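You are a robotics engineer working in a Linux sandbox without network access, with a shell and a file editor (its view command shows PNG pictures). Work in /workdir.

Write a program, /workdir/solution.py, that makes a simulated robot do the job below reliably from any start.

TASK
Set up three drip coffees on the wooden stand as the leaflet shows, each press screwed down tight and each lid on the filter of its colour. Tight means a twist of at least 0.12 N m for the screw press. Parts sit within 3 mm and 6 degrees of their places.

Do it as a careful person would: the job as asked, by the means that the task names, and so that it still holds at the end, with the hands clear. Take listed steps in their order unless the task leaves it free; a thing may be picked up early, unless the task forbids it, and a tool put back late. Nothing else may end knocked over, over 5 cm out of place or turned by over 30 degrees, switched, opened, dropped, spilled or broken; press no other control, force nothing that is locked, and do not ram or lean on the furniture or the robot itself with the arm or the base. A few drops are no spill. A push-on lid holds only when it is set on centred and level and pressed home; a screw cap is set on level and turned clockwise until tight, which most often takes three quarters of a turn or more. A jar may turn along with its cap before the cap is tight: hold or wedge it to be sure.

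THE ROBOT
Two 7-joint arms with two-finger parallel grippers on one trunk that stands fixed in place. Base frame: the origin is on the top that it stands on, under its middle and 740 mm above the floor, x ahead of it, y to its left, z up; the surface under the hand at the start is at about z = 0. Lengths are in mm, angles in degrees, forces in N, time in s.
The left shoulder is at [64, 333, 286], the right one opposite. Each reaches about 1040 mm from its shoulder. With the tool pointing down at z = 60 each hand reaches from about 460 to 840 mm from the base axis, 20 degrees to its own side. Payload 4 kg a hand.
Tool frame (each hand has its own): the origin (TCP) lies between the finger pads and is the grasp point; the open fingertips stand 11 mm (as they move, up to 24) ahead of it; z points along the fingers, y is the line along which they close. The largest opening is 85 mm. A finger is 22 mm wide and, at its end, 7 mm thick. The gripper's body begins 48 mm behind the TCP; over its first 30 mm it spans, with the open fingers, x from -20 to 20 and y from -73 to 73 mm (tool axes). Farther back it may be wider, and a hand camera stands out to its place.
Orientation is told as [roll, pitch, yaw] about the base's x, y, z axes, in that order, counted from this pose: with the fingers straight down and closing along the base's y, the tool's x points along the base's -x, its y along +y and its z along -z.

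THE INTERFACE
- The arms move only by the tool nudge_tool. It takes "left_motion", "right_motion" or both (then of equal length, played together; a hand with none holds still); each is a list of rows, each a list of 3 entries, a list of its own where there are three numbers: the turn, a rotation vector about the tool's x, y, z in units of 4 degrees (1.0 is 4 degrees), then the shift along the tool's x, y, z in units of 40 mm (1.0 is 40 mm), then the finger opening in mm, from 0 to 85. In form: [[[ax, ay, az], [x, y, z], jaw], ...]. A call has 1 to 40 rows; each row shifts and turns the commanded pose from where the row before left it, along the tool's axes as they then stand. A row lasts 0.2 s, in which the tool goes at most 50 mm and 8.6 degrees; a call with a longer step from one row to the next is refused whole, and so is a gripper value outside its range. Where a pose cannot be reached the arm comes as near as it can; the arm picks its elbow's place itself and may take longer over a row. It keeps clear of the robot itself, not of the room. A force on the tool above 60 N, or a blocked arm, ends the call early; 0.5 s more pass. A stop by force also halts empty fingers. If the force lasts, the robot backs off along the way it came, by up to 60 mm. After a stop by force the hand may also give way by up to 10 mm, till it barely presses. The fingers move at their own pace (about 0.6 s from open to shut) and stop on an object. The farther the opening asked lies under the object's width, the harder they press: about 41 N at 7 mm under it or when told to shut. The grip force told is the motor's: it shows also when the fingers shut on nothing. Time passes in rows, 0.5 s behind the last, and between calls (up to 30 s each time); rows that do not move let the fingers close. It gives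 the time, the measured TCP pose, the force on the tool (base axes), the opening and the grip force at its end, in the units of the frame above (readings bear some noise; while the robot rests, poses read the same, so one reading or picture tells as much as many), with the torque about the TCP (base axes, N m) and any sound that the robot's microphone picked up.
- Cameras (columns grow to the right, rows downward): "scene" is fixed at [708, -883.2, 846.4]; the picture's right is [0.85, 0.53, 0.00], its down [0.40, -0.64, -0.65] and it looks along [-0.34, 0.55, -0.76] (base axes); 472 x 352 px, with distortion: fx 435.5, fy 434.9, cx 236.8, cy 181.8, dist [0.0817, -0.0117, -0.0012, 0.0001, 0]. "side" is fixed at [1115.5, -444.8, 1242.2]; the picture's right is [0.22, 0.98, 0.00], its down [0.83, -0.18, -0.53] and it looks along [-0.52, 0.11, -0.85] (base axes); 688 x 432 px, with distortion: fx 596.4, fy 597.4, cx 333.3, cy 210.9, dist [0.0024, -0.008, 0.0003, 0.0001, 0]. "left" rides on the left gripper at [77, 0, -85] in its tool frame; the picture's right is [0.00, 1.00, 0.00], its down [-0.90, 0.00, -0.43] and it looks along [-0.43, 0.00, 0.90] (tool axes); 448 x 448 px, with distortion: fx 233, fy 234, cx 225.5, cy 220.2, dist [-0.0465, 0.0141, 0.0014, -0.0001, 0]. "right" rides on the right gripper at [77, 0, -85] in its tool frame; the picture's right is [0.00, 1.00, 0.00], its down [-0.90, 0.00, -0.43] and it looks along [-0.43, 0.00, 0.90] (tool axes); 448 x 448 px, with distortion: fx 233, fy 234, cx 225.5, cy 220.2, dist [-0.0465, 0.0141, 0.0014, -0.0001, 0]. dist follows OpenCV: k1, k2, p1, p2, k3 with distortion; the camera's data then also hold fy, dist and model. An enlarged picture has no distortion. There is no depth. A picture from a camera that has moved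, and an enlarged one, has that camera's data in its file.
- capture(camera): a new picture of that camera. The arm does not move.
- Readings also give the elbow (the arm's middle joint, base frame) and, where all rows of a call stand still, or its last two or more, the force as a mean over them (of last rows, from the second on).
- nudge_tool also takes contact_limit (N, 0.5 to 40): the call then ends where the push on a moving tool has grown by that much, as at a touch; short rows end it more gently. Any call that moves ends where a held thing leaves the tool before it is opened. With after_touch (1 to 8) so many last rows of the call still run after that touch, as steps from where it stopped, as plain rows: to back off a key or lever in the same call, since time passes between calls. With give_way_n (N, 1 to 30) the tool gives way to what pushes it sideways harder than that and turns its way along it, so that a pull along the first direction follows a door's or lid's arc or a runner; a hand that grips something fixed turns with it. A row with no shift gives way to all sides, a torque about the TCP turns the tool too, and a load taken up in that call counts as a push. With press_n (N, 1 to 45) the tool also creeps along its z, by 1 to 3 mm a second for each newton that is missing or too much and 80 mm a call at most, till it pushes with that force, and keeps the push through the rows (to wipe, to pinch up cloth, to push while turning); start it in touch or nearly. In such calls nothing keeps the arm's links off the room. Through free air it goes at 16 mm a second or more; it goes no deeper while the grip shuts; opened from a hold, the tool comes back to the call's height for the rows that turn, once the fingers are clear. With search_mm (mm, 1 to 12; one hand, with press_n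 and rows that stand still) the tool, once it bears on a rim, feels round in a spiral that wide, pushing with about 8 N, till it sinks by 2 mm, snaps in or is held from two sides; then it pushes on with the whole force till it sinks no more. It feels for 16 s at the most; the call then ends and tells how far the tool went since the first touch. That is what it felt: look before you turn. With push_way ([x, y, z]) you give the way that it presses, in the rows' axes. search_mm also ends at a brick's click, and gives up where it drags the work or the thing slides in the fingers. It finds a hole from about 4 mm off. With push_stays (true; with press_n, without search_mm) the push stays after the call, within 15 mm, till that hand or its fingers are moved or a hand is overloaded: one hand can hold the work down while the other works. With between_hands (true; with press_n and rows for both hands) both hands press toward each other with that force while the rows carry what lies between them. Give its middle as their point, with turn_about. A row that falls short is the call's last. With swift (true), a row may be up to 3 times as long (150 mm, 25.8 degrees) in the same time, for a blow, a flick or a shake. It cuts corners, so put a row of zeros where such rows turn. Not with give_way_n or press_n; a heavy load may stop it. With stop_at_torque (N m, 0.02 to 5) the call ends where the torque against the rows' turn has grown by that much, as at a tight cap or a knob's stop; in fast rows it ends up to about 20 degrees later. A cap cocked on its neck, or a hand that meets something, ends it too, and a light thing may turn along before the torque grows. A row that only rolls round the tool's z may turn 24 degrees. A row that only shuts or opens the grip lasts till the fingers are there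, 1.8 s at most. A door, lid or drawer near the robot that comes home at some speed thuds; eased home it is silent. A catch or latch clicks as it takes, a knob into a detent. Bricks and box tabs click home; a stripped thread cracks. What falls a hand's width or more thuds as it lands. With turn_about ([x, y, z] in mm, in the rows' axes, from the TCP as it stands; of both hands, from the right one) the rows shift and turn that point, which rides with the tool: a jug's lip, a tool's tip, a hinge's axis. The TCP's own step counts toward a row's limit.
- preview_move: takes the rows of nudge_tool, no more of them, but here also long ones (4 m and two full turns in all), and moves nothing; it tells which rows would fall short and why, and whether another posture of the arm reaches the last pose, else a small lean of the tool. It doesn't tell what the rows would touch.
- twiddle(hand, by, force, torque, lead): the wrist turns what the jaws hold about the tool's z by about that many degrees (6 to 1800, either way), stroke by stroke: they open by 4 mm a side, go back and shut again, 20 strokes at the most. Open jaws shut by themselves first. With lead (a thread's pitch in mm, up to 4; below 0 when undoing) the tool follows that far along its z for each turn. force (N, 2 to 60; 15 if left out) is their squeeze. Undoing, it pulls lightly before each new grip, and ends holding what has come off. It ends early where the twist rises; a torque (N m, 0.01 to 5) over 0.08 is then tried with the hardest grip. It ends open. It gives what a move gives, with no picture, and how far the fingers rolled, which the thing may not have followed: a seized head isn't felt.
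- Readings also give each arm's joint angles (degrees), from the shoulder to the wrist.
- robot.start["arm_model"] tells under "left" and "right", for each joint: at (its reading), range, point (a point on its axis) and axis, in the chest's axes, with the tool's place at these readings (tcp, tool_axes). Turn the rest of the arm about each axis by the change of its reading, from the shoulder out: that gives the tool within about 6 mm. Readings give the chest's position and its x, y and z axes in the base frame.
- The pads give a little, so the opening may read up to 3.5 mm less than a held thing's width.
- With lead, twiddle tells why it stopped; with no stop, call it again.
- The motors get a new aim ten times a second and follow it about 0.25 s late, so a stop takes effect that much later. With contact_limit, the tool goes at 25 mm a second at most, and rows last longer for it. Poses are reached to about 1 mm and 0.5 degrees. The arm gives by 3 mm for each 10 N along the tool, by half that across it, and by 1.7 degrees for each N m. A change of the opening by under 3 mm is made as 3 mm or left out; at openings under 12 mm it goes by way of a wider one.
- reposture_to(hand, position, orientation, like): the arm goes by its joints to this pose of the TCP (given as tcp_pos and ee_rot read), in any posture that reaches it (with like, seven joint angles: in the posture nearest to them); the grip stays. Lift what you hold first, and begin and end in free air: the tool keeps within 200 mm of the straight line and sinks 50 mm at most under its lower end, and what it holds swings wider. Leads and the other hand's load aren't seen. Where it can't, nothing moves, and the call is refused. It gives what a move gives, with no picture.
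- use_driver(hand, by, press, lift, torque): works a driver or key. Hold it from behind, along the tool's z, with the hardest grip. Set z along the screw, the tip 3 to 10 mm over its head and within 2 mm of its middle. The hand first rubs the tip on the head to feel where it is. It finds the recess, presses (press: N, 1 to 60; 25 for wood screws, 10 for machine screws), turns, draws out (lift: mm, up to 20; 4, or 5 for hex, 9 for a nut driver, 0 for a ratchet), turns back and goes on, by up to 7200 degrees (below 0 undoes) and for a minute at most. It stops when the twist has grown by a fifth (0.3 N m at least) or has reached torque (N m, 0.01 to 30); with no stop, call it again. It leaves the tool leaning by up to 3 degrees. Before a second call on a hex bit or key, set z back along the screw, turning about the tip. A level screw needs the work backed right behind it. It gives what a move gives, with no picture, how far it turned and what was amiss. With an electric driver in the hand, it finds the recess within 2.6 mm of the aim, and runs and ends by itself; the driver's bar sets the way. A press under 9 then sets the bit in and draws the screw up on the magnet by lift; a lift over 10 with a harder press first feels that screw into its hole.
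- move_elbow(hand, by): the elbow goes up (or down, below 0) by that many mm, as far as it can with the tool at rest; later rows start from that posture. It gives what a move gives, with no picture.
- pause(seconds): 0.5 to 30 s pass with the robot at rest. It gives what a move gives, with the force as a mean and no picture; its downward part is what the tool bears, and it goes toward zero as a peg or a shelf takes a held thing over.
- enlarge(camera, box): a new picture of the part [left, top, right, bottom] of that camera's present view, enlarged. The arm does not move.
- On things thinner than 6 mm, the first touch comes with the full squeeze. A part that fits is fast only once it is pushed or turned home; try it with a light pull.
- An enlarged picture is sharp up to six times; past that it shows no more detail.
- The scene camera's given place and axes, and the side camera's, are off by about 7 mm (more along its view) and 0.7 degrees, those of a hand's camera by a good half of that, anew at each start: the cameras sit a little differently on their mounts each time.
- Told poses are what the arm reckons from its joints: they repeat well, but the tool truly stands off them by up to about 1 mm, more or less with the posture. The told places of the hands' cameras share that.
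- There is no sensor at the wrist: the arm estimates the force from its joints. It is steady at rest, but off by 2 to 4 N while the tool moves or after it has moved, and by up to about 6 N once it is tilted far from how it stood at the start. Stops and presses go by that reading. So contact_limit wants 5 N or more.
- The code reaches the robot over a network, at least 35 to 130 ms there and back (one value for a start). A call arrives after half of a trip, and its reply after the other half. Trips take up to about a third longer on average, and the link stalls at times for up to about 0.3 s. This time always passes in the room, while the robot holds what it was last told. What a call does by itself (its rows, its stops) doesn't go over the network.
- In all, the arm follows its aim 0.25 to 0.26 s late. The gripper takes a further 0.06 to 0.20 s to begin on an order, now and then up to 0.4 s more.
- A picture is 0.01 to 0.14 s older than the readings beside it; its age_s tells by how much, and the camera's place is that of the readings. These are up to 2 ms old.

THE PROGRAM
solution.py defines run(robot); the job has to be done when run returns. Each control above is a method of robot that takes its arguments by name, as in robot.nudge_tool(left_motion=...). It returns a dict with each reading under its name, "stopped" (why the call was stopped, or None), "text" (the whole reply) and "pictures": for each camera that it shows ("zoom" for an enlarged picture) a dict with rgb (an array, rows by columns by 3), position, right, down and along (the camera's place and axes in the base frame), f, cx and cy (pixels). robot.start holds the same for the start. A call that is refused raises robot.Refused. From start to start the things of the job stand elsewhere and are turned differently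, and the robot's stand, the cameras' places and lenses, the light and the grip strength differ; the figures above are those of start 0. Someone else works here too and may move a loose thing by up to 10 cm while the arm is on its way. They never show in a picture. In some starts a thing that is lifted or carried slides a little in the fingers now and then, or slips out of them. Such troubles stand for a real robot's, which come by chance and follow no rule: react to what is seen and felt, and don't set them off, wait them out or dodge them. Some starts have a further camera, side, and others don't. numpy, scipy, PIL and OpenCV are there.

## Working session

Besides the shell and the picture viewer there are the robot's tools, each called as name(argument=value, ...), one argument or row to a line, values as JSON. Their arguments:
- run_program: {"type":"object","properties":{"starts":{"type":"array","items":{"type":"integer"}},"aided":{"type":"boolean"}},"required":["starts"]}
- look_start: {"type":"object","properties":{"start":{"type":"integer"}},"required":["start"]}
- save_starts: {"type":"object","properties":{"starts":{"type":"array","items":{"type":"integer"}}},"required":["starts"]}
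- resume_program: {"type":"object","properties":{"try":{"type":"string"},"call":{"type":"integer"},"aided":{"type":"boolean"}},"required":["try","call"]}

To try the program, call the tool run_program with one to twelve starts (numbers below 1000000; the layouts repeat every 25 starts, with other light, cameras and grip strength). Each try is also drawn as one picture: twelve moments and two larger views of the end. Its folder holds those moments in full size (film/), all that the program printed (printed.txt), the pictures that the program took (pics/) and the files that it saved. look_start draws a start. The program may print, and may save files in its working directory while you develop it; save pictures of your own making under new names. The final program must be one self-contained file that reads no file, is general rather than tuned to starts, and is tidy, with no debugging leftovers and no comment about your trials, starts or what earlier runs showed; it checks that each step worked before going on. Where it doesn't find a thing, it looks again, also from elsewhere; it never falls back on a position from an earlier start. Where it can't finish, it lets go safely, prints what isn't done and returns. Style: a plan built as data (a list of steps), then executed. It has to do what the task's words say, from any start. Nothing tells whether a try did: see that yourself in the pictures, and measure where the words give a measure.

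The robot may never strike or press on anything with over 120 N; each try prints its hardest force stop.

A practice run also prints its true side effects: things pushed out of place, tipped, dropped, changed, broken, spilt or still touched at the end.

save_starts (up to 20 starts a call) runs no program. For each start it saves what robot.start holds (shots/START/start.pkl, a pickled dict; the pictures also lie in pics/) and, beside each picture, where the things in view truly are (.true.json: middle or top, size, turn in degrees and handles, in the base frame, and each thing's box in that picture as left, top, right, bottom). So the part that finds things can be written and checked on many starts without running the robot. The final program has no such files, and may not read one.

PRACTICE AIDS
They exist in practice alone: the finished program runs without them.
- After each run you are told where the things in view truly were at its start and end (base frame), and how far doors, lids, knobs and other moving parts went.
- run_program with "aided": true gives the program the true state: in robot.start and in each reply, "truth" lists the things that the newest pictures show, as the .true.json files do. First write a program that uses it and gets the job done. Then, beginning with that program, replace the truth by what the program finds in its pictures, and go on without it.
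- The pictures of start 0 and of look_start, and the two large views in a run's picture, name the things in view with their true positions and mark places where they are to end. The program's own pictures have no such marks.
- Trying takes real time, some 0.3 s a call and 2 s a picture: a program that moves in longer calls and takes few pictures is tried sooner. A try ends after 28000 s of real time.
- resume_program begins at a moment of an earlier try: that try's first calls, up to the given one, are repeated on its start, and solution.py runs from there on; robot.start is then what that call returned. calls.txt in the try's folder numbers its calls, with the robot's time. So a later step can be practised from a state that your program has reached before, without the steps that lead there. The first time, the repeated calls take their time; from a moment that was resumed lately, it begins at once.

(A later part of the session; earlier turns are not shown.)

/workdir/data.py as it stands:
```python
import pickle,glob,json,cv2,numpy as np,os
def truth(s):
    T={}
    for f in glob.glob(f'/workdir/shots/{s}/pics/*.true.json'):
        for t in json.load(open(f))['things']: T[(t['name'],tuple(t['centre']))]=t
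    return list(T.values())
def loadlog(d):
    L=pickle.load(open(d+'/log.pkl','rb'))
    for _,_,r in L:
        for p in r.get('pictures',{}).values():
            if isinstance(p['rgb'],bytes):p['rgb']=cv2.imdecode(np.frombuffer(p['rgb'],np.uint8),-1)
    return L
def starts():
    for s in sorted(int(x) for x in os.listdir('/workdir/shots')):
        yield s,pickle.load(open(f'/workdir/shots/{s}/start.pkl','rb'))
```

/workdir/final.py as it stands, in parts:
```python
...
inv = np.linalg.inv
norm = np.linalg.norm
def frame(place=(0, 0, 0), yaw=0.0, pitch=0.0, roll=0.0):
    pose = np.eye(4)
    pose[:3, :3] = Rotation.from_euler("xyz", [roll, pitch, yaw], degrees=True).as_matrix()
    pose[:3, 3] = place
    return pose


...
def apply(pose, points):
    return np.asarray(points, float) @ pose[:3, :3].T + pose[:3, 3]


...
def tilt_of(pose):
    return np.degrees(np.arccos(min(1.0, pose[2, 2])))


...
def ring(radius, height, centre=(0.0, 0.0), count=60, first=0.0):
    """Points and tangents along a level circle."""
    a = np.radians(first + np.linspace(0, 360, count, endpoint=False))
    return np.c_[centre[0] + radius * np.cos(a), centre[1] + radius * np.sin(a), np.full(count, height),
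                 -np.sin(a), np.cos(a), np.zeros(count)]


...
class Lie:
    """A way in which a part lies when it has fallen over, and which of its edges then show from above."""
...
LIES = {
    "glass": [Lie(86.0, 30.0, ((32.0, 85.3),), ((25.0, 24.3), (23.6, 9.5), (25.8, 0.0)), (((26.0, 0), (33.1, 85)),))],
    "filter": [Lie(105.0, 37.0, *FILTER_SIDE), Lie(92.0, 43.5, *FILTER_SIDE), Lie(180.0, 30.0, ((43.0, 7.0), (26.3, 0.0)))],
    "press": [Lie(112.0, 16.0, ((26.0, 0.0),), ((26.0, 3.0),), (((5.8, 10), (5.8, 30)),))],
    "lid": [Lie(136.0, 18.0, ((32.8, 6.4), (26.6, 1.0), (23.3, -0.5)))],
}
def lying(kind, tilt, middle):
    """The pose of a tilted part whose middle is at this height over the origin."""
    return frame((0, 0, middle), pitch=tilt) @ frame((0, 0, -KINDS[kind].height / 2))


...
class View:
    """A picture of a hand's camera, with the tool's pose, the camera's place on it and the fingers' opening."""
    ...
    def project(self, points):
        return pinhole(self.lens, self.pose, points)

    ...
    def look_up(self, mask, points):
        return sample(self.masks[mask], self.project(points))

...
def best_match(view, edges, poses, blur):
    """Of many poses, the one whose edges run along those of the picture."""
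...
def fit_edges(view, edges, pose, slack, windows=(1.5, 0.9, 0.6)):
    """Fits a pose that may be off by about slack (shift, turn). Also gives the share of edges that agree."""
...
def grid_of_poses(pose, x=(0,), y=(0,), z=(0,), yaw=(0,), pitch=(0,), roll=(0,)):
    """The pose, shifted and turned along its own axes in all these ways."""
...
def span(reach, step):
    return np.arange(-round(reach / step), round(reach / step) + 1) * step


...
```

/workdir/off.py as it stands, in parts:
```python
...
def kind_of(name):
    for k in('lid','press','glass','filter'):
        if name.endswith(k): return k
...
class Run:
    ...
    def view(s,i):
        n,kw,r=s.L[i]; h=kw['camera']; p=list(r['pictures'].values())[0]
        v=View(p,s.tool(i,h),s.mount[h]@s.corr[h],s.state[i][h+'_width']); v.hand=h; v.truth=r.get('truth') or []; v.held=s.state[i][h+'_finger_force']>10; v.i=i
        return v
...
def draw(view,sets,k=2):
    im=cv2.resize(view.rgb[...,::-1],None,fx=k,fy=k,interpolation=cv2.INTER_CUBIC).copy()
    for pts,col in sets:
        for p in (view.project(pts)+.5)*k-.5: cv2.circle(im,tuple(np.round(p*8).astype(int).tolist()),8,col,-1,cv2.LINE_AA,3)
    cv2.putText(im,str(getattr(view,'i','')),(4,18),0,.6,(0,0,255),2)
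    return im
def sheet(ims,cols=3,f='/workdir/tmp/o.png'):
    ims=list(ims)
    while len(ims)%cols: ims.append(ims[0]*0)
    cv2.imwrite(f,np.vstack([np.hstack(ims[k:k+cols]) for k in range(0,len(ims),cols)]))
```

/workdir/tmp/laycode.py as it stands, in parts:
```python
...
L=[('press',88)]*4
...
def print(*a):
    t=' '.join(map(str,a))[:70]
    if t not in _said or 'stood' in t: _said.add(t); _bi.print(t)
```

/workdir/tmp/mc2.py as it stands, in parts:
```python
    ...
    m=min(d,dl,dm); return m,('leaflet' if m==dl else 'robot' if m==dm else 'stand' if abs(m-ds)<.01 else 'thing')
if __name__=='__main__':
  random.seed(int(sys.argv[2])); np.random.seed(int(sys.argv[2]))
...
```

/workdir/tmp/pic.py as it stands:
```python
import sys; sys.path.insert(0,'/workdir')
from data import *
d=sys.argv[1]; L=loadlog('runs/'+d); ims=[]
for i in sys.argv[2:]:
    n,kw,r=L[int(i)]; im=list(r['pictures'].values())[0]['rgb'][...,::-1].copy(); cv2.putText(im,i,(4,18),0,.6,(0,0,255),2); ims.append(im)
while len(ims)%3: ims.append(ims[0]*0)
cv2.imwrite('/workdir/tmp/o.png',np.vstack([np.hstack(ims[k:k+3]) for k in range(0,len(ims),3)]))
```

```bash
cd /workdir && sed -n 330,590p src/p2_see.py
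```

```text
    def mean_over(self, values, kernel):
        cover = cv2.filter2D(self.shown, -1, abs(kernel) / abs(kernel).sum())
        return cv2.filter2D(values * self.shown, -1, kernel / abs(kernel).sum()) / np.maximum(cover, 0.7)

    def roundness(self, radius):
        """How well the edges run along a circle round each point."""
        field = doubled_angles(cv2.GaussianBlur(sample(self.view.lab, self.pixels), (0, 0), 0.7), 3.0)
        band = np.exp(-(self.RADII - radius) ** 2 / 2)
        return np.maximum(self.mean_over(field[..., 0], band * np.cos(self.DOUBLED))
                          + self.mean_over(field[..., 1], band * np.sin(self.DOUBLED)), 0) * 2 / np.pi

    def filled(self, mask, inner, outer):
        """How much of a band round each point is of a material."""
        return self.mean_over(sample(self.view.masks[mask], self.pixels), 1.0 * ((self.RADII >= inner) & (self.RADII < outer)))


def peaks(score, least):
    """The cells and places of the work area where a score is highest, the best first."""
    cells = map(tuple, np.argwhere((score > least) & (score == maximum_filter(score, 41))))
    return [(cell, frame((WORK_AREA[0][cell[1]], WORK_AREA[1][cell[0]], 0))) for cell in sorted(cells, key=lambda cell: -score[cell])]


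def spot_things(view):
    """All upright parts on the table that a whole picture shows, the plainest first."""
    names, maps = [], []
    for kind, shape in KINDS.items():
        radius, height = shape.rings[0]
        layer = Layer(view, height)
        roundness = layer.roundness(radius)
        if kind == "filter":
            roundness = np.sqrt(roundness * Layer(view, shape.height).roundness(29.0))
        for colour in ("",) if kind in PALE_KINDS else COLOURS:
            inside = layer.filled(colour or "pale", radius - 12, radius - 2)
            around = layer.filled(colour or "pale", radius + 3, radius + 12)
            names.append((kind, colour))
            maps.append(roundness * np.maximum(inside - 0.6 * around, 0))
    which = np.argmax(maps, axis=0)
    return [Thing(*names[which[cell]], pose) for cell, pose in peaks(np.max(maps, axis=0), 0.15)]


def spot_patches(view, kind, colour):
    """The places on the table where a whole picture shows a lone patch of a part's material."""
    layer, mask = Layer(view, LIES[kind][0].middle), colour or "pale"
    score = (layer.filled(mask, 0, 16) - layer.filled(mask, 48, 60)) * layer.filled("table", 48, 60)
    return [pose for _, pose in peaks(score, 0.15)]


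def find_layout(views, probes):
    """The pose on the table at which probes (mask, weight, level points) agree best with the views, and how well."""
    xs, ys = (axis[::2] for axis in WORK_AREA)
    layers = []
    for mask, weight, points in probes:
        grid = level_grid(xs, ys, points[0][2])
        shown = [view.shows(grid) for view in views]
        votes = sum(seen * (2 * view.look_up(mask, grid) - 1) for view, seen in zip(views, shown))
        layers.append((weight * votes / (sum(shown) + 0.3)).astype(np.float32))
    best = (-np.inf, None)
    for yaw in range(0, 360, 3):
        score = 0
        for layer, (_, _, points) in zip(layers, probes):
            kernel = np.zeros((141, 141), np.float32)
            cells = np.round(apply(frame(yaw=yaw), points)[:, :2] / 4).astype(int) + 70
            np.add.at(kernel, (cells[:, 1], cells[:, 0]), 1 / len(points))
            score = score + cv2.filter2D(layer, -1, kernel, borderType=cv2.BORDER_CONSTANT)
        row, column = np.unravel_index(score.argmax(), score.shape)
        if score[row, column] > best[0]:
            best = (score[row, column], frame((xs[column], ys[row], 0), yaw))
    return best[1], best[0] / sum(abs(weight) for _, weight, _ in probes)


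def find_stand(views):
    """The stand's likeliest pose, and how well it agrees with the views."""
    x, y = STAND_HALF
    return find_layout(views, [("wood", 1, outline(rectangle(x - 8, y - 8, STAND_TOP))[:, :3]),
                               ("wood", -1, outline(rectangle(x + 18, y + 18, STAND_TOP / 2))[:, :3])])


def fit_stand(view, guess, hiders):
    """The stand's exact pose near a guess, and the share of its edges that agree."""
    edges = visible_edges(view, STAND_EDGES, guess, hiders)
    if len(edges) < 60:
        return guess, 0.0
    rough = best_match(view, edges[::2], grid_of_poses(guess, span(20, 2), span(20, 2), yaw=span(6, 1)), 1.2)
    pose, agreement = fit_edges(view, edges, rough, np.array([20, 20, 0.5, 0.1, 0.1, 5]), (4, 2.5, 2.5))
    return level(pose, 0), agreement


def find_leaflet(views):
    def row(left, right, up):
        return on_leaflet(np.linspace(left, right, 30), up)

    pose, agreement = find_layout(views, [
        ("print", 1, row(0.3, 0.91, 0.17)), ("print", 1, row(0.3, 0.91, 0.245)), ("print", 1, row(-0.33, 0.15, 0.14)),
        ("pale", 1, row(-0.95, 0.95, 0.04)), ("pale", 1, row(0.3, 0.95, 0.33)), ("pale", 1, row(-0.95, -0.4, 0.5)),
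        ("table", 1, row(-1, 1, 0) - [0, 14, 0])])
    return pose if agreement > 0.55 else None


def read_colour_order(views, leaflet):
    """The colours from left to right in the leaflet's picture from above."""
    votes = np.zeros((3, 3))
    for place, across in enumerate((0.39, 0.605, 0.825)):
        points = apply(leaflet, on_leaflet(across + span(0.06, 0.01), 0.207 + span(0.04, 0.01)[:, None]))
        for view in views:
            votes[place] += [np.mean(view.shows(points) * view.look_up(colour, points)) for colour in COLOURS]
    order = [COLOURS[k] for k in votes.argmax(axis=1)]
    return order if len(set(order)) == 3 and votes.max(axis=1).min() > 0.3 else None


# ------------------------------------------------------------------ measuring things

STANDING = np.array([20.0, 20.0, 4.0, 1.5, 1.5, 0.01])
RESTING = np.array([20.0, 20.0, 0.5, 0.3, 0.3, 0.01])
TILTED = np.array([20.0, 20.0, 4.0, 8.0, 8.0, 0.01])
HELD = np.array([20.0, 3.0, 20.0, 3.0, 10.0, 0.01])


def locate(view, kind, poses, slack, hiders=()):
    """Searches the poses for a part and fits it. Gives its pose and the share of its edges that agree."""
    shape, middle = KINDS[kind], poses[len(poses) // 2]

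    def edges_at(pose):
        return visible_edges(view, shape.edges, pose, [*hiders, (pose, *shape.core)])

    if len(edges_at(middle)) < 0.25 * len(shape.edges):
        return middle, 0.0
    guesses = middle, best_match(view, edges_at(middle)[::len(shape.rings) // 2 + 1], poses, 0.5)
    return max((fit_edges(view, edges_at(pose), pose, slack) for pose in guesses), key=lambda fit: fit[1])


def dark_dots(view, scale):
    """The pixels of dark dots of the size of a press's holes."""
    light = view.lab[..., 0]
    filled = closed(light, 1.3 * scale + 1)
    _, _, boxes, centres = cv2.connectedComponentsWithStats((filled - light > 0.17 * filled + 3).astype(np.uint8))
    dot = (boxes[:, 2:4].max(axis=1) < 2.2 * scale + 3) & (boxes[:, 2:4].min(axis=1) > 0.5 * scale)
    return np.vstack([centres[dot], [-1e4, -1e4]])


def locate_holes(view, poses, slack, holes=PRESS_HOLES):
    """Searches the poses for a press by the holes in its disc. Gives its pose and how many holes agree."""
    scale = view.scale(poses[len(poses) // 2][:3, 3])
    dots = cKDTree(dark_dots(view, scale))
    off = dots.query(view.project(holes @ np.swapaxes(poses[:, :3, :3], 1, 2) + poses[:, None, :3, 3]))[0] / scale
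    pose, move = poses[np.exp(-off ** 2).sum(axis=1).argmax()], np.zeros(6)

    def pixels(six):
        return view.project(apply(pose @ small_move(six), holes))

    for window in (1.5, 0.8, 0.5):
        off, nearest = dots.query(pixels(move))
        near = off < window * scale
        move = least_squares(
            lambda six: np.r_[(pixels(six) - dots.data[nearest])[near].ravel() / scale, 0.2 * six / slack],
            move, loss="soft_l1", f_scale=0.15, x_scale=slack).x
    return pose @ small_move(move), near.sum()


def find_press(view, pose, depth):
    """A press near a pose, turned in any way; None if no holes show there."""
    poses = grid_of_poses(pose, span(1, 1), span(1, 1), span(depth, 2), span(90, 2))
    pose, holes = locate_holes(view, poses, np.array([5.0, 5.0, depth + 1, 1.0, 1.0, 5.0]))
    return pose if holes >= 12 else None


def find_held(view, kind, pose, turn, slack):
    """A part that is held at this turn and may have swung, or slid by up to slack; None if it is not there."""
    shape, slides = KINDS[kind], np.arange(-max(round(slack), 12), 13)
    if kind == "press":
        pivot = frame((0, 0, shape.height))
        poses = grid_of_poses(pose @ pivot, x=span(8, 1), y=span(1, 1), z=slides, pitch=span(12, 2)) @ inv(pivot)
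        pose, holes = locate_holes(view, poses, HELD, apply(frame(yaw=-turn), PRESS_HOLES))
        return pose if holes >= 12 else None
    edges = visible_edges(view, ring(*shape.rings[0]), pose, [(pose, *shape.core)])
    pose = best_match(view, edges, grid_of_poses(pose, span(12, 1), span(5, 1), slides), 0.5)
    pose, pivot = fit_edges(view, edges, pose, STANDING)[0], frame((0, 0, shape.rings[0][1]))
    poses = grid_of_poses(pose @ pivot, x=span(1.5, 0.5), z=span(3, 0.5), pitch=span(14, 1), roll=span(5, 1)) @ inv(pivot)
    pose, agreement = locate(view, kind, poses, HELD)
    return pose if agreement > 0.5 else None


def ear_turn(view, pose):
    """By how much a filter's black ears are turned from the pose's x axis; None if they do not show."""
    scale = view.scale(pose[:3, 3] + EAR_HEIGHT * UP)
    black = closed(1 - closed(1 - view.masks["black"], 0.5 * scale), 4 * scale)     # without specks and glints
    points = apply(pose, np.vstack([ring(radius, EAR_HEIGHT, count=360)[:, :3] for radius in EAR_RADIUS + span(3, 1.5)]))
    shown = (view.shows(points) & ~behind(view, points, pose, *KINDS["filter"].core)).reshape(-1, 360)
    dark, shown = (shown * sample(black, view.project(points)).reshape(-1, 360)).mean(axis=0), shown.mean(axis=0)
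    off = abs(wrap(np.arange(360) - np.arange(360)[:, None]))
    peak = (((off < 9) - 0.5 * ((off > 14) & (off < 24))) @ dark).reshape(2, 180).sum(axis=0).argmax()
    ears = off[[peak, peak + 180]] < 14
    weights = dark * ears[ears @ shown > (ears @ shown).max() - 1].sum(axis=0)
    if weights.sum() < 7:
        return None
    return wrap(peak + weights @ wrap(np.arange(360) - peak, 180) / weights.sum(), 180)


def find_part(view, kind, poses, slack, hiders=()):
    """A part among the poses, with its x axis along a filter's ears or a press's tab; None if it is not there."""
    pose, agreement = locate(view, kind, poses, slack, hiders)
    if agreement < 0.55 or kind == "lid" and view.look_up("print", apply(pose, ring(18, 19)[:, :3])).mean() < 0.75:
        return None
    if kind == "filter":
        turn = ear_turn(view, pose)
        return None if turn is None else pose @ frame(yaw=turn)
    return find_press(view, pose, 0) if kind == "press" else pose


def find_seated(view, kind, pose):
    """A part that has been set down about here, even if it lies cocked; None if it is not there."""
    if kind == "press":
        return find_press(view, pose, 8)
    upright = grid_of_poses(pose, span(6, 1), span(6, 1), span(4, 2))
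    cocked = grid_of_poses(shifted(pose, 4 * UP), span(6, 1.5), span(6, 1.5), span(4, 2), span(90, 30), span(12, 4))
    found = find_part(view, kind, upright, TILTED)
    return find_part(view, kind, cocked, TILTED) if found is None else found


def find_fallen(view, kind, colour, place):
    """A part that has fallen over near a place, from a picture taken straight above; None if there is none."""
    fits = [(0.45, None)]
    for lie in LIES[kind]:
        part = lying(kind, lie.tilt, lie.middle)
        edges = np.c_[apply(part, lie.edges[:, :3]), lie.edges[:, 3:] @ part[:3, :3].T]
        pose = best_match(view, edges[::2], grid_of_poses(place, span(42, 3), span(42, 3), yaw=range(0, 360, 6)), 1.5)
        pose = best_match(view, edges, grid_of_poses(pose, span(4, 1), span(4, 1), yaw=span(8, 2)), 0.6)
        pose, agreement = fit_edges(view, edges, pose, np.array([20.0, 20.0, 2.0, 0.5, 3.0, 10.0]))
        inside = view.look_up(colour or "pale", apply(pose @ part, [(0, 0, height) for height in range(10, 22)])).mean()
        around = view.look_up("table", apply(pose, ring(2 * lie.middle, 0)[:, :3])).mean()
        if abs(pose[2, 3]) < 7 and inside > 0.4 and around > 0.3:
            fits.append((agreement, pose @ part))
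    return max(fits, key=lambda fit: fit[0])[1]


def identify(view, spot):
    """The part that an enlarged picture shows at a spotted place, or None."""
    eye, seen = view.pose[:3, 3], apply(spot.pose, [0, 0, KINDS[spot.kind].rings[0][1]])
    for kind in (spot.kind,) if spot.colour else ("press", "glass"):
        place = eye + (seen - eye) * (eye[2] - KINDS[kind].rings[0][1]) / (eye[2] - seen[2])
        pose = find_part(view, kind, grid_of_poses(frame(place * [1, 1, 0]), span(7, 1), span(7, 1), span(12, 4)), STANDING)
        if pose is not None:
            return Thing(kind, spot.colour, level(pose, 0))
    return None


def solve_mounting(sightings, part):
    """The camera's error on its mount, from (view, edges found) of one upright part; also the misfit left."""
    def misfits(values):
        correction, pose = small_move(values[:6]), shifted(part, (*values[6:], 0))
        return np.concatenate([misfit(view, view.pose @ correction, pose, found) for view, found in sightings]
                              + [values[:6] / [8, 8, 8, 0.8, 0.8, 0.8]])

    fit = least_squares(misfits, np.zeros(8), loss="soft_l1", f_scale=0.2)
    return small_move(fit.x[:6]), np.percentile(abs(fit.fun), 75)
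```

```bash
cd /workdir && python3 tmp/pic.py 034_start178 124 127 139 && cp tmp/o.png tmp/o1.png && python3 tmp/pic.py 034_start181 116 119 120 && python3 -c "
import cv2,numpy as np
cv2.imwrite('tmp/o.png',np.vstack([cv2.imread('tmp/o1.png'),cv2.imread('tmp/o.png')]))"
```

```text
(no output)
```

View /workdir/tmp/o.png

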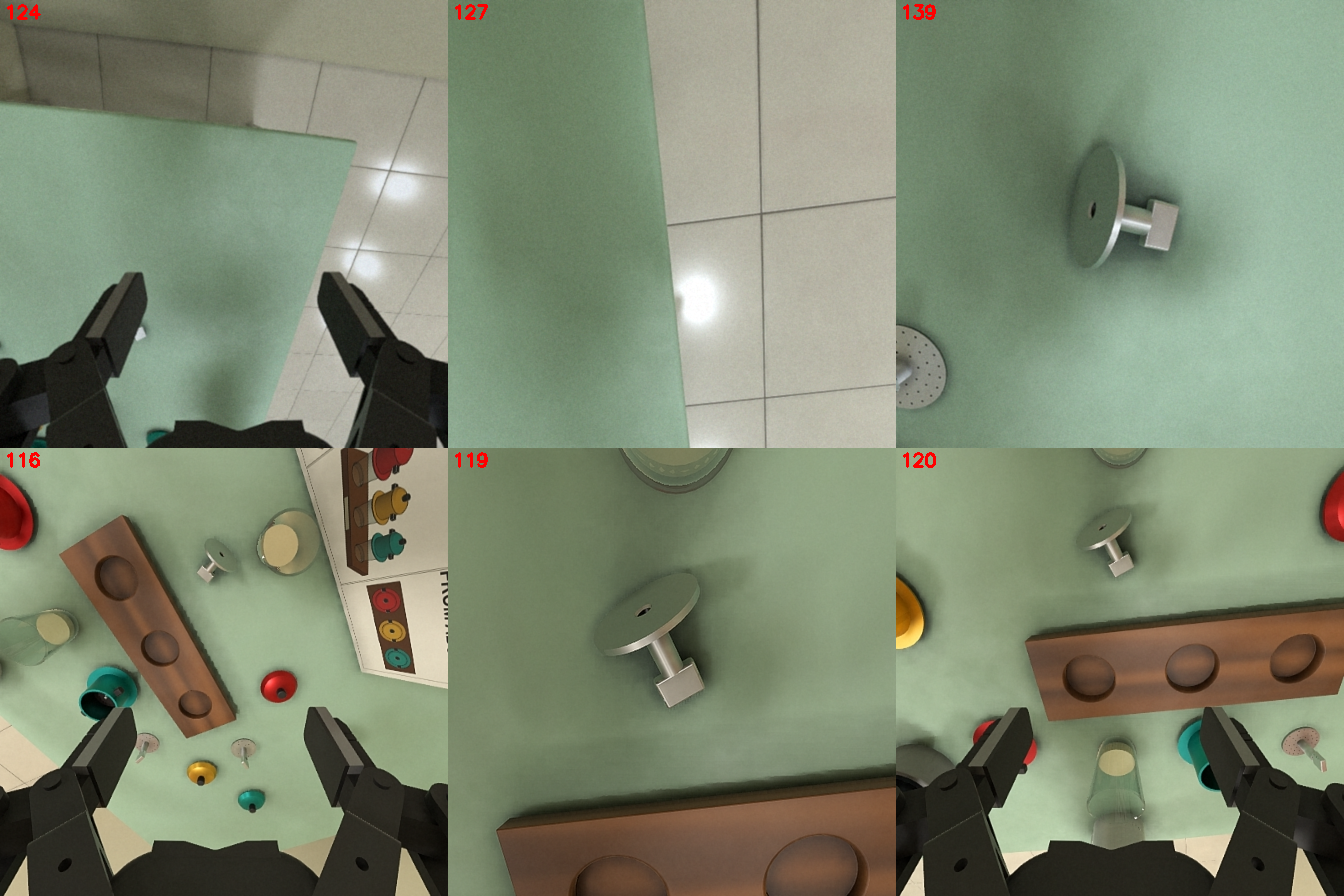

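```bash
cd /workdir && cat off.py | head -50; cat data.py | head -40
```

```text
"""offline helpers: views of a logged run with truth"""
import sys,re,glob; sys.path.insert(0,'/workdir')
from final import *
from data import loadlog
def kind_of(name):
    for k in('lid','press','glass','filter'):
        if name.endswith(k): return k
def true_pose(t):
    k=kind_of(t['name']); return frame((*t['centre'][:2],t['centre'][2]-{'glass':42.6,'filter':30,'press':23,'lid':17}[k] if t['tilt'] else t['foot_top_z'][0]),t['yaw'])
class Run:
    def __init__(s,d):
        s.d=d=d if d.startswith('runs/') else 'runs/'+d; s.L=loadlog(d); st=s.L[0][2]; s.state=[]; rd=dict(st)
        for n,kw,r in s.L: rd={**rd,**{k:v for k,v in r.items() if k.startswith(('left','right'))}}; s.state.append(rd)
        s.mount={h:inv(s.tool(0,h))@camera_pose(st['pictures'][h]) for h in('left','right')}
        s.corr={h:np.eye(4) for h in s.mount}; h=None
        for l in open(d+'/lines.txt'):
            m=re.match(r"### calibrate \('(\w+)",l)
            if m: h=m[1]
            if 'solve_mounting' in l:
                v=[float(x) for x in re.findall(r'-?\d+\.\d*',l)]; s.corr[h]=small_move(np.array(v[:6]))
    def tool(s,i,h): r=s.state[i]; return frame(r[h+'_tcp_pos'],*r[h+'_ee_rot'][::-1])@FINGERS_DOWN
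    def view(s,i):
        n,kw,r=s.L[i]; h=kw['camera']; p=list(r['pictures'].values())[0]
        v=View(p,s.tool(i,h),s.mount[h]@s.corr[h],s.state[i][h+'_width']); v.hand=h; v.truth=r.get('truth') or []; v.held=s.state[i][h+'_finger_force']>10; v.i=i
        return v
    def zooms(s): return [i for i,(n,_,_) in enumerate(s.L) if n=='enlarge']
def draw(view,sets,k=2):
    im=cv2.resize(view.rgb[...,::-1],None,fx=k,fy=k,interpolation=cv2.INTER_CUBIC).copy()
    for pts,col in sets:
        for p in (view.project(pts)+.5)*k-.5: cv2.circle(im,tuple(np.round(p*8).astype(int).tolist()),8,col,-1,cv2.LINE_AA,3)
    cv2.putText(im,str(getattr(view,'i','')),(4,18),0,.6,(0,0,255),2)
    return im
def sheet(ims,cols=3,f='/workdir/tmp/o.png'):
    ims=list(ims)
    while len(ims)%cols: ims.append(ims[0]*0)
    cv2.imwrite(f,np.vstack([np.hstack(ims[k:k+cols]) for k in range(0,len(ims),cols)]))
import pickle,glob,json,cv2,numpy as np,os
def truth(s):
    T={}
    for f in glob.glob(f'/workdir/shots/{s}/pics/*.true.json'):
        for t in json.load(open(f))['things']: T[(t['name'],tuple(t['centre']))]=t
    return list(T.values())
def loadlog(d):
    L=pickle.load(open(d+'/log.pkl','rb'))
    for _,_,r in L:
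        for p in r.get('pictures',{}).values():
            if isinstance(p['rgb'],bytes):p['rgb']=cv2.imdecode(np.frombuffer(p['rgb'],np.uint8),-1)
    return L
def starts():
    for s in sorted(int(x) for x in os.listdir('/workdir/shots')):
        yield s,pickle.load(open(f'/workdir/shots/{s}/start.pkl','rb'))
```

```bash
cd /workdir && cat > tmp/ff_collect.py <<'E'
import sys; sys.path.insert(0,'/workdir')
from off import *
import pickle,os
out=[]
for f in sorted(glob.glob('runs/0*/lines.txt')):
    d=os.path.dirname(f); ls=open(f).read().split('\n'); items=[]
    for k,l in enumerate(ls):
        m=re.match(r"  # find_fallen (\w+) at \[\s*(-?[\d.]+)\s+(-?[\d.]+)\s*\] (.*)",l)
        if m: items.append((int(ls[k-1].split()[0]),m[1],float(m[2]),float(m[3]),m[4]))
    if not items or not os.path.exists(d+'/log.pkl'): continue
    R=Run(d)
    for i,kind,x,y,res in items:
        if R.L[i][0]!='enlarge': continue
        v=R.view(i)
        tr=[t for t in v.truth if kind_of(t['name'])==kind and t['tilt']>60 and norm(np.array(t['centre'][:2])-[x,y])<60]
        pic=dict(v.lens); pic['rgb']=cv2.imencode('.png',pic['rgb'])[1].tobytes()
        out.append(dict(run=d,i=i,kind=kind,x=x,y=y,res=res,truth=tr,pic=pic,tool=v.tool,mount=inv(v.tool)@v.pose,opening=v.opening))
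pickle.dump(out,open('tmp/ff.pkl','wb'))
import collections
print(collections.Counter((o['kind'],bool(o['truth']),o['res']!='None') for o in out))
for o in out:
    if bool(o['truth'])!=(o['res']!='None'): print(o['run'],o['i'],o['kind'],o['res'][:50],[(t['centre'],t['tilt']) for t in o['truth']])
E
timeout 570 python3 tmp/ff_collect.py
```

```text
Counter({('press', False, False): 168, ('filter', False, False): 147, ('filter', True, False): 122, ('filter', True, True): 73, ('glass', False, False): 60, ('press', True, True): 60, ('filter', False, True): 25, ('glass', True, True): 17, ('lid', True, True): 11, ('press', False, True): 7, ('lid', False, False): 6, ('press', True, False): 5, ('glass', True, False): 2, ('glass', False, True): 1, ('lid', False, True): 1})
runs/026_start2 420 filter None [([134.0, 38.0, 37.0], 105)]
runs/026_start2 456 filter None [([134.0, 38.0, 37.0], 105)]
runs/026_start2 530 filter None [([136.0, 45.0, 37.0], 105)]
runs/026_start2 573 filter None [([136.0, 45.0, 37.0], 105)]
runs/026_start2 662 filter None [([136.0, 45.0, 37.0], 105)]
runs/026_start2 703 filter None [([136.0, 45.0, 37.0], 105)]
runs/026_start26 133 filter None [([127.0, -179.0, 44.0], 90)]
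runs/026_start26 201 filter None [([127.0, -179.0, 44.0], 90)]
runs/026_start26 307 filter None [([127.0, -179.0, 44.0], 90)]
runs/026_start26 313 filter None [([127.0, -179.0, 44.0], 90)]
runs/026_start26 363 filter None [([127.0, -179.0, 44.0], 90)]
runs/026_start26 433 press [416.5,204.2,41.2] yaw 127 tilt 106.4 []
runs/026_start26 467 filter None [([127.0, -179.0, 44.0], 90)]
runs/026_start26 547 filter None [([127.0, -179.0, 44.0], 90)]
runs/026_start26 573 filter None [([127.0, -179.0, 44.0], 90)]
runs/026_start26 622 filter None [([127.0, -179.0, 44.0], 90)]
runs/026_start26 699 filter None [([127.0, -179.0, 44.0], 90)]
runs/026_start26 732 filter None [([127.0, -179.0, 44.0], 90)]
runs/026_start26 782 filter None [([127.0, -179.0, 44.0], 90)]
runs/026_start26 863 filter None [([127.0, -179.0, 44.0], 90)]
runs/026_start26 896 filter None [([127.0, -179.0, 44.0], 90)]
runs/026_start26 945 filter None [([127.0, -179.0, 44.0], 90)]
runs/026_start26 1024 filter None [([127.0, -179.0, 44.0], 90)]
runs/026_start26 1057 filter None [([127.0, -179.0, 44.0], 90)]
runs/026_start26 1109 filter None [([127.0, -179.0, 44.0], 90)]
runs/026_start26 1189 filter None [([127.0, -179.0, 44.0], 90)]
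runs/026_start26 1224 filter None [([127.0, -179.0, 44.0], 90)]
runs/026_start26 1273 filter None [([127.0, -179.0, 44.0], 90)]
runs/026_start26 1354 glass None [([425.0, -98.0, 30.0], 86)]
runs/026_start26 1380 filter None [([127.0, -179.0, 44.0], 90)]
runs/026_start26 1402 filter None [([127.0, -179.0, 44.0], 90)]
runs/026_start26 1432 filter None [([127.0, -179.0, 44.0], 90)]
runs/026_start26 1606 glass None [([425.0, -98.0, 30.0], 86)]
runs/026_start26 1626 filter None [([127.0, -179.0, 44.0], 90)]
runs/026_start26 1869 filter None [([127.0, -179.0, 44.0], 90)]
runs/026_start26 1885 filter None [([127.0, -179.0, 44.0], 90)]
runs/026_start26 1895 filter None [([127.0, -179.0, 44.0], 90)]
runs/026_start26 1954 filter None [([127.0, -179.0, 44.0], 90)]
runs/026_start26 2027 filter None [([127.0, -179.0, 44.0], 90)]
runs/026_start26 2043 filter None [([127.0, -179.0, 44.0], 90)]
runs/026_start26 2055 filter None [([127.0, -179.0, 44.0], 90)]
runs/026_start26 2121 filter None [([127.0, -179.0, 44.0], 90)]
runs/026_start26 2203 filter None [([339.0, 189.0, 30.0], 180)]
runs/026_start26 2210 filter None [([127.0, -179.0, 44.0], 90)]
runs/026_start26 2225 filter None [([127.0, -179.0, 44.0], 90)]
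runs/026_start26 2295 filter None [([339.0, 189.0, 30.0], 180)]
runs/026_start26 2343 filter None [([127.0, -179.0, 44.0], 90)]
runs/026_start26 2356 filter None [([339.0, 189.0, 30.0], 180)]
runs/026_start26 2378 filter None [([339.0, 189.0, 30.0], 180)]
runs/026_start26 2386 filter None [([127.0, -179.0, 44.0], 90)]
runs/026_start26 2447 filter None [([339.0, 189.0, 30.0], 180)]
runs/026_start26 2483 filter None [([339.0, 189.0, 30.0], 180)]
runs/026_start26 2491 filter None [([127.0, -179.0, 44.0], 90)]
runs/026_start26 2560 filter None [([339.0, 189.0, 30.0], 180)]
runs/026_start26 2610 filter None [([127.0, -179.0, 44.0], 90)]
runs/026_start26 2623 filter None [([339.0, 189.0, 30.0], 180)]
runs/026_start26 2631 filter None [([127.0, -179.0, 44.0], 90)]
runs/026_start26 2644 filter None [([339.0, 189.0, 30.0], 180)]
runs/026_start26 2652 filter None [([127.0, -179.0, 44.0], 90)]
runs/026_start26 2724 filter None [([339.0, 189.0, 30.0], 180)]
runs/026_start26 2732 filter None [([127.0, -179.0, 44.0], 90)]
runs/026_start26 2804 filter None [([339.0, 189.0, 30.0], 180)]
runs/026_start26 2850 filter None [([127.0, -179.0, 44.0], 90)]
runs/026_start26 2863 filter None [([339.0, 189.0, 30.0], 180)]
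runs/026_start26 2871 filter None [([127.0, -179.0, 44.0], 90)]
runs/026_start26 2884 filter None [([339.0, 189.0, 30.0], 180)]
runs/026_start26 2892 filter None [([127.0, -179.0, 44.0], 90)]
runs/026_start26 2952 filter None [([339.0, 189.0, 30.0], 180)]
runs/026_start26 2991 filter None [([339.0, 189.0, 30.0], 180)]
runs/026_start26 2999 filter None [([127.0, -179.0, 44.0], 90)]
runs/026_start26 3061 filter None [([339.0, 189.0, 30.0], 180)]
runs/026_start26 3131 filter None [([339.0, 189.0, 30.0], 180)]
runs/026_start26 3137 filter None [([339.0, 189.0, 30.0], 180)]
runs/026_start26 3144 filter None [([127.0, -179.0, 44.0], 90)]
runs/026_start26 3250 filter None [([127.0, -179.0, 44.0], 90)]
runs/026_start26 3391 filter None [([339.0, 189.0, 30.0], 180)]
runs/026_start26 3400 filter None [([127.0, -179.0, 44.0], 90)]
runs/026_start26 3504 filter None [([339.0, 189.0, 30.0], 180)]
runs/026_start26 3611 filter None [([339.0, 189.0, 30.0], 180)]
runs/026_start26 3617 filter None [([339.0, 189.0, 30.0], 180)]
runs/026_start26 3624 filter None [([127.0, -179.0, 44.0], 90)]
runs/026_start26 3697 filter None [([127.0, -179.0, 44.0], 90)]
runs/026_start26 3770 press [295.0,-699.7,49.8] yaw 135 tilt 103.1 []
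runs/026_start26 3801 filter None [([339.0, 189.0, 30.0], 180)]
runs/026_start26 3809 filter None [([127.0, -179.0, 44.0], 90)]
runs/026_start26 3878 filter None [([339.0, 189.0, 30.0], 180)]
runs/026_start26 3931 filter None [([339.0, 189.0, 30.0], 180)]
runs/026_start26 3937 filter None [([339.0, 189.0, 30.0], 180)]
runs/026_start26 3944 filter None [([127.0, -179.0, 44.0], 90)]
runs/026_start26 3992 filter None [([127.0, -179.0, 44.0], 90)]
runs/026_start26 4016 filter None [([339.0, 189.0, 30.0], 180)]
runs/026_start26 4053 filter None [([339.0, 189.0, 30.0], 180)]
runs/026_start26 4061 filter None [([127.0, -179.0, 44.0], 90)]
runs/026_start26 4117 filter None [([339.0, 189.0, 30.0], 180)]
runs/026_start26 4139 filter None [([339.0, 189.0, 30.0], 180)]
runs/026_start26 4193 filter None [([339.0, 189.0, 30.0], 180)]
runs/026_start26 4199 filter None [([339.0, 189.0, 30.0], 180)]
runs/026_start26 4206 filter None [([127.0, -179.0, 44.0], 90)]
runs/026_start26 4256 filter None [([127.0, -179.0, 44.0], 90)]
runs/026_start26 4280 filter None [([339.0, 189.0, 30.0], 180)]
runs/026_start26 4318 filter None [([339.0, 189.0, 30.0], 180)]
runs/026_start26 4326 filter None [([127.0, -179.0, 44.0], 90)]
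runs/026_start26 4391 filter None [([339.0, 189.0, 30.0], 180)]
runs/026_start26 4441 filter None [([339.0, 189.0, 30.0], 180)]
runs/026_start26 4447 filter None [([339.0, 189.0, 30.0], 180)]
runs/026_start26 4454 filter None [([127.0, -179.0, 44.0], 90)]
runs/026_start26 4506 filter None [([127.0, -179.0, 44.0], 90)]
runs/026_start26 4530 filter None [([339.0, 189.0, 30.0], 180)]
runs/026_start26 4567 filter None [([339.0, 189.0, 30.0], 180)]
runs/026_start26 4575 filter None [([127.0, -179.0, 44.0], 90)]
runs/026_start26 4639 filter None [([339.0, 189.0, 30.0], 180)]
runs/026_start26 4689 filter None [([339.0, 189.0, 30.0], 180)]
runs/026_start26 4694 filter None [([339.0, 189.0, 30.0], 180)]
runs/026_start26 4701 filter None [([127.0, -179.0, 44.0], 90)]
runs/026_start26 4750 filter None [([127.0, -179.0, 44.0], 90)]
runs/026_start26 4774 filter None [([339.0, 189.0, 30.0], 180)]
runs/026_start26 4811 filter None [([339.0, 189.0, 30.0], 180)]
runs/026_start26 4818 filter None [([127.0, -179.0, 44.0], 90)]
runs/026_start26 4886 filter None [([339.0, 189.0, 30.0], 180)]
runs/026_start6 302 filter None [([236.0, 54.0, 37.0], 105)]
runs/026_start6 394 filter None [([236.0, 54.0, 37.0], 105)]
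runs/026_start6 413 filter None [([236.0, 54.0, 37.0], 105)]
runs/026_start6 499 filter None [([236.0, 54.0, 37.0], 105)]
runs/026_start8 152 filter None [([443.0, 65.0, 37.0], 105)]
runs/026_start8 269 filter None [([443.0, 65.0, 37.0], 105)]
runs/028_start76 343 filter [216.9,218.3,30.7] yaw 80 tilt 179.7 []
runs/028_start76 363 press [506.0,-167.1,13.1] yaw -130 tilt 116.1 []
runs/028_start76 366 press [578.1,-218.7,10.9] yaw 110 tilt 114.0 []
runs/029_start77 131 filter [145.4,91.6,31.0] yaw 86 tilt 179.8 []
runs/029_start77 146 filter [146.4,92.0,30.8] yaw -56 tilt 179.7 []
runs/029_start77 261 filter [91.4,113.6,31.1] yaw -18 tilt 179.8 []
runs/029_start77 387 filter [90.9,116.8,31.1] yaw -132 tilt 179.8 []
runs/029_start77 410 filter [406.4,104.5,38.0] yaw -21 tilt 105.0 []
runs/029_start77 428 filter [368.1,142.0,31.1] yaw -26 tilt 179.8 []
runs/029_start81 265 filter [191.3,80.6,30.8] yaw -126 tilt 179.6 []
runs/029_start81 325 filter [192.9,78.2,30.7] yaw -156 tilt 179.8 []
runs/029_start81 351 press [574.3,-390.9,20.9] yaw 91 tilt 112.5 []
runs/029_start81 410 filter [192.0,75.7,30.6] yaw -120 tilt 179.5 []
runs/029_start81 427 filter [194.2,75.5,30.8] yaw -120 tilt 179.7 []
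runs/029_start81 456 glass [193.2,-191.0,30.6] yaw 32 tilt 85.7 []
runs/029_start81 519 filter [194.3,76.0,30.7] yaw 26 tilt 179.7 []
runs/029_start81 532 filter [194.3,77.4,30.8] yaw 34 tilt 179.7 []
runs/029_start85 115 filter [364.1,201.4,30.8] yaw -78 tilt 179.8 []
runs/029_start85 184 filter [375.3,206.4,30.8] yaw 8 tilt 179.8 []
runs/029_start85 203 press [646.2,-286.1,17.7] yaw -90 tilt 109.1 []
runs/029_start85 326 filter [384.4,199.9,30.7] yaw -72 tilt 179.9 []
runs/029_start85 345 lid [601.9,-425.1,16.7] yaw -111 tilt 136.8 []
runs/029_start85 361 filter [392.1,203.2,30.9] yaw -64 tilt 179.8 []
runs/029_start85 392 filter [392.6,203.8,30.9] yaw 180 tilt 179.8 []
runs/029_start85 420 filter [136.9,-66.9,38.1] yaw 127 tilt 104.8 []
runs/029_start85 438 filter [394.0,202.0,30.6] yaw 128 tilt 179.8 []
runs/029_start85 473 filter [394.2,202.8,30.7] yaw 160 tilt 179.8 []
runs/029_start85 658 filter [405.3,197.5,31.0] yaw -152 tilt 179.9 []
runs/029_start85 692 filter [405.0,198.1,30.8] yaw -156 tilt 179.9 []
runs/029_start85 705 filter [405.1,199.2,30.9] yaw -164 tilt 179.8 []
runs/029_start85 723 filter [405.4,202.9,30.9] yaw -158 tilt 179.8 []
runs/030_start77 209 filter None [([177.0, -139.0, 40.0], 156)]
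runs/031_start109 1729 press None [([271.0, -73.0, 16.0], 111)]
runs/032_start137 685 press None [([583.0, -207.0, 18.0], 109)]
runs/034_start178 119 press None [([481.0, -478.0, 13.0], 116)]
runs/034_start178 127 press [411.0,-782.3,17.1] yaw 45 tilt 111.2 []
runs/034_start178 289 press None [([481.0, -478.0, 13.0], 116)]
runs/034_start181 119 press None [([416.0, -64.0, 13.0], 116)]
```

```bash
cd /workdir && cat > tmp/ff_eval.py <<'E'
import sys; sys.path.insert(0,'/workdir')
from off import *
import pickle
from multiprocessing import Pool
D=pickle.load(open('tmp/ff.pkl','rb'))
def mkview(o):
    pic=dict(o['pic']); pic['rgb']=cv2.imdecode(np.frombuffer(pic['rgb'],np.uint8),-1); v=View(pic,o['tool'],o['mount'],o['opening']); v.i=o['run'][-8:]+':'+str(o['i']); return v
def score(o):
    view=mkview(o); kind=o['kind']; place=frame((o['x'],o['y'],0)); out=[]
    for lie in LIES[kind]:
        part = lying(kind, lie.tilt, lie.middle)
        edges = np.c_[apply(part, lie.edges[:, :3]), lie.edges[:, 3:] @ part[:3, :3].T]
        pose = best_match(view, edges[::2], grid_of_poses(place, span(42, 3), span(42, 3), yaw=range(0, 360, 6)), 1.5)
        pose = best_match(view, edges, grid_of_poses(pose, span(4, 1), span(4, 1), yaw=span(8, 2)), 0.6)
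        pose, agreement = fit_edges(view, edges, pose, np.array([20.0, 20.0, 2.0, 0.5, 3.0, 10.0]))
        inside = view.look_up("pale", apply(pose @ part, [(0, 0, height) for height in range(10, 22)])).mean()
        around = view.look_up("table", apply(pose, ring(2 * lie.middle, 0)[:, :3])).mean()
        out.append((agreement,inside,around,pose[2,3],pose@part))
    return max(out,key=lambda r:r[0])
if __name__=='__main__':
    S=[o for o in D if o['kind']==sys.argv[1]]
    with Pool(2) as p: R=p.map(score,S)
    pickle.dump(R,open(f'tmp/ffr_{sys.argv[1]}.pkl','wb'))
    T=np.array([r[:4] for o,r in zip(S,R) if o['truth']]); Fa=np.array([r[:4] for o,r in zip(S,R) if not o['truth']])
    print('true',np.percentile(T,[0,10,50,90,100],axis=0).round(2)); print('false',np.percentile(Fa,[0,10,50,90,100],axis=0).round(2))
    for k,(o,r) in enumerate(zip(S,R)):
        if (o['truth'] and (r[0]<.55 or r[1]<.6 or r[2]<.5)) or (not o['truth'] and r[0]>.36): print(k,o['run'][5:],o['i'],bool(o['truth']),np.round(r[:4],2))
E
timeout 570 python3 tmp/ff_eval.py press
```

```text
true [[ 0.31  0.17  0.7  -6.03]
 [ 0.67  0.98  0.98 -3.24]
 [ 0.78  1.    1.    2.33]
 [ 0.84  1.    1.    5.09]
 [ 0.96  1.    1.   17.67]]
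false [[ 2.000e-02  0.000e+00  0.000e+00 -3.737e+01]
 [ 1.800e-01  0.000e+00  0.000e+00 -6.560e+00]
 [ 3.100e-01  1.000e+00  4.400e-01  5.500e-01]
 [ 4.400e-01  1.000e+00  8.900e-01  1.464e+01]
 [ 9.800e-01  1.000e+00  1.000e+00  5.992e+01]]
7 026_start26 384 False [  0.37   0.83   0.4  -16.47]
10 026_start26 433 False [ 0.56  1.    0.27 25.19]
15 026_start26 3204 False [ 0.62  1.    0.   29.61]
17 026_start26 3219 False [ 0.4   1.    0.3  -2.29]
20 026_start26 3262 False [0.45 0.   0.   2.02]
22 026_start26 3277 False [0.36 1.   0.15 0.37]
37 026_start26 3482 False [0.36 0.92 0.38 9.54]
40 026_start26 3522 False [ 0.36  1.    0.36 33.6 ]
41 026_start26 3529 False [ 0.39  1.    0.32 24.15]
52 026_start26 3709 False [0.49 0.   0.   3.37]
54 026_start26 3724 False [ 0.43  0.95  0.38 -0.55]
57 026_start26 3763 False [ 0.44  1.    0.36 27.71]
71 028_start76 180 False [0.39 0.92 0.38 8.16]
72 028_start76 185 False [ 0.42  1.    0.45 13.85]
73 028_start76 209 False [ 0.36  0.95  0.38 26.29]
75 028_start76 363 False [ 0.95  1.    1.   -2.83]
76 028_start76 366 False [ 0.78  1.    1.   -5.17]
77 028_start76 411 False [ 0.4   1.    0.5  -4.26]
78 028_start76 419 False [ 0.38  1.    0.45 23.41]
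84 028_start78 232 False [ 0.42  1.    0.34 16.15]
93 029_start75 211 False [ 0.53  1.    0.25 14.26]
99 029_start81 351 False [0.77 0.99 1.   4.97]
100 029_start85 203 False [0.98 1.   1.   1.74]
112 031_start109 1817 False [0.36 1.   0.32 0.57]
118 031_start109 1871 False [ 0.36  1.    0.23 -0.07]
128 032_start137 693 False [  0.38   1.     0.45 -12.08]
131 032_start137 714 False [  0.48   0.     0.89 -25.66]
133 032_start137 747 False [0.41 0.   0.   0.84]
134 032_start137 759 False [0.48 0.   0.76 0.63]
145 032_start137 881 False [0.37 0.   0.65 6.12]
147 032_start137 902 False [  0.39   1.     0.   -29.79]
148 032_start137 921 False [  0.45   1.     0.56 -30.51]
153 033_start151 269 False [ 0.53  1.    0.25 10.  ]
154 033_start151 297 False [0.39 0.97 0.58 0.7 ]
156 033_start151 314 False [ 0.38  1.    0.45 -9.94]
159 034_start176 102 False [ 0.43  1.    0.45 10.5 ]
161 034_start176 119 False [ 0.42  1.    0.45 -0.75]
163 034_start176 134 False [0.4  1.   0.45 8.34]
165 034_start176 151 False [ 0.36  1.    0.45 -0.08]
167 034_start176 166 False [0.4  1.   0.45 6.38]
171 034_start176 198 False [ 0.4   1.    0.44 -4.72]
173 034_start176 213 False [ 0.44  1.    0.45 16.6 ]
175 034_start176 229 False [0.42 1.   0.45 0.64]
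185 034_start178 83 False [0.37 1.   0.   0.88]
188 034_start178 119 True [0.52 0.32 1.   0.76]
190 034_start178 127 False [0.42 0.95 0.38 0.94]
194 034_start178 167 False [ 0.38  1.    0.2  -2.39]
195 034_start178 177 False [0.45 1.   0.44 1.05]
199 034_start178 216 False [ 0.41  1.    0.07 -1.14]
203 034_start178 232 False [0.39 1.   0.45 0.64]
204 034_start178 239 False [0.39 0.   0.66 0.1 ]
205 034_start178 246 False [ 0.57  0.67  0.24 14.67]
206 034_start178 267 False [0.37 1.   0.22 0.5 ]
209 034_start178 289 True [ 0.51  0.46  1.   -6.03]
210 034_start178 295 False [ 0.37  1.    0.49 -6.3 ]
211 034_start178 301 False [  0.46   1.     0.45 -14.53]
213 034_start178 316 False [ 0.37  1.    0.   14.21]
214 034_start178 322 False [ 0.49  1.    0.   -0.58]
224 034_start178 438 False [ 0.36  1.    0.38 14.59]
227 034_start181 119 True [0.31 0.17 0.98 0.11]
235 034_start181 219 False [0.39 0.   0.55 1.56]
```

```bash
cd /workdir && cat > tmp/ff_eval2.py <<'E'
import sys; sys.path.insert(0,'/workdir'); sys.path.insert(0,'/workdir/tmp')
from ff_eval import *
STEM=((5.8, 10), (5.8, 30))
LIES['press']=[Lie(116.0,13.0,((26.0, 0.0),), ((26.0, 3.0),), (STEM,((11,31),(11,46)))),Lie(107.0,18.3,((26.0, 0.0),), ((26.0, 3.0),), (STEM,((3.5,31),(3.5,46))))]
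if __name__=='__main__':
    S=[o for o in D if o['kind']=='press']; R0=pickle.load(open('tmp/ffr_press.pkl','rb'))
    K=[k for k,o in enumerate(S) if o['truth'] or R0[k][0]>.40]
    with Pool(2) as p: R=p.map(score,[S[k] for k in K])
    T=np.array([r[:4] for k,r in zip(K,R) if S[k]['truth']])
    print('true',np.percentile(T,[0,10,50,90,100],axis=0).round(2))
    E=[]
    for k,r in zip(K,R):
        o=S[k]
        if o['truth']:
            t=o['truth'][0]; m=r[4]@frame((0,0,23)); e=m[:3,3]-t['centre']; m0=R0[k][4]@frame((0,0,23)); E.append([norm(e[:2]),abs(e[2]),abs(tilt_of(m)-t['tilt']),norm((m0[:3,3]-t['centre'])[:2]),abs(m0[2,3]-t['centre'][2])])
        if (o['truth'] and (r[0]<.6 or r[1]<.6 or r[2]<.8)) or (not o['truth'] and r[0]+r[2]/2>.66): print(k,o['run'][5:],o['i'],bool(o['truth']),np.round(r[:4],2))
    print(np.percentile(E,[50,90,100],axis=0).round(1))
E
timeout 570 python3 tmp/ff_eval2.py
```

```text
true [[  0.47   0.75   0.72 -18.77]
 [  0.56   0.93   0.89  -1.15]
 [  0.73   1.     1.    -0.3 ]
 [  0.91   1.     1.     3.69]
 [  0.96   1.     1.     9.95]]
10 026_start26 433 False [0.37 1.   0.63 0.01]
65 028_start75 305 True [ 0.55  1.    1.   -0.94]
66 028_start76 133 True [0.47 1.   0.92 2.33]
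75 028_start76 363 False [ 0.96  1.    0.96 -0.05]
76 028_start76 366 False [ 0.89  0.93  0.98 -0.15]
92 029_start75 175 True [0.56 1.   1.   9.95]
99 029_start81 351 False [ 0.96  1.    1.   -1.01]
100 029_start85 203 False [ 0.94  1.    1.   -0.75]
104 031_start109 1729 True [  0.53   1.     0.84 -10.99]
127 032_start137 685 True [ 0.56  1.    0.93 -6.52]
134 032_start137 759 False [ 0.38  0.    0.72 -0.43]
157 033_start151 318 True [0.88 0.75 0.72 1.95]
158 034_start176 92 True [ 0.6   1.    1.   -4.68]
160 034_start176 108 True [ 0.58  1.    1.   -2.45]
162 034_start176 124 True [0.58 1.   1.   0.67]
164 034_start176 139 True [0.59 1.   1.   1.33]
166 034_start176 156 True [0.58 1.   0.89 0.62]
168 034_start176 171 True [0.57 1.   1.   3.91]
170 034_start176 186 True [0.6  1.   1.   2.27]
172 034_start176 203 True [0.6  1.   1.   3.78]
174 034_start176 219 True [0.58 1.   1.   0.54]
178 034_start176 260 True [0.58 1.   1.   0.3 ]
180 034_start176 273 True [ 0.5   1.    0.82 -1.15]
184 034_start176 299 True [0.58 1.   1.   4.78]
187 034_start178 92 True [0.55 1.   0.9  1.46]
201 034_start178 224 True [0.5  1.   0.91 0.81]
[[ 0.8  0.8  0.4  1.1  1.2]
 [ 2.6  4.4  7.1  2.5  3.2]
 [ 3.3 18.5 10.3 11.  15.6]]
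```

```bash
cd /workdir && cat > tmp/ff_show.py <<'E'
import sys; sys.path.insert(0,'/workdir'); sys.path.insert(0,'/workdir/tmp')
from ff_eval2 import *
S=[o for o in D if o['kind']=='press']; ims=[]
for k in map(int,sys.argv[1:]):
    o=S[k]; v=mkview(o); r=score(o); lie=min(LIES['press'],key=lambda l:abs(l.tilt-tilt_of(r[4])))
    im=draw(v,[(apply(r[4],lie.edges[:,:3]),(0,0,255))],2); c=(v.project(apply(r[4],[(0,0,20)]))[0]*2).astype(int); c=np.clip(c,200,im.shape[0]-200)
    im=im[c[1]-200:c[1]+200,c[0]-200:c[0]+200].copy(); cv2.putText(im,f"{k} {o['truth'][0]['tilt']} {r[0]:.2f} {tilt_of(r[4]):.0f}",(4,18),0,.6,(0,0,255),2); ims.append(im)
sheet(ims,4)
E
python3 tmp/ff_show.py 65 66 92 104 127 157 158 187
```

```text
(no output)
```

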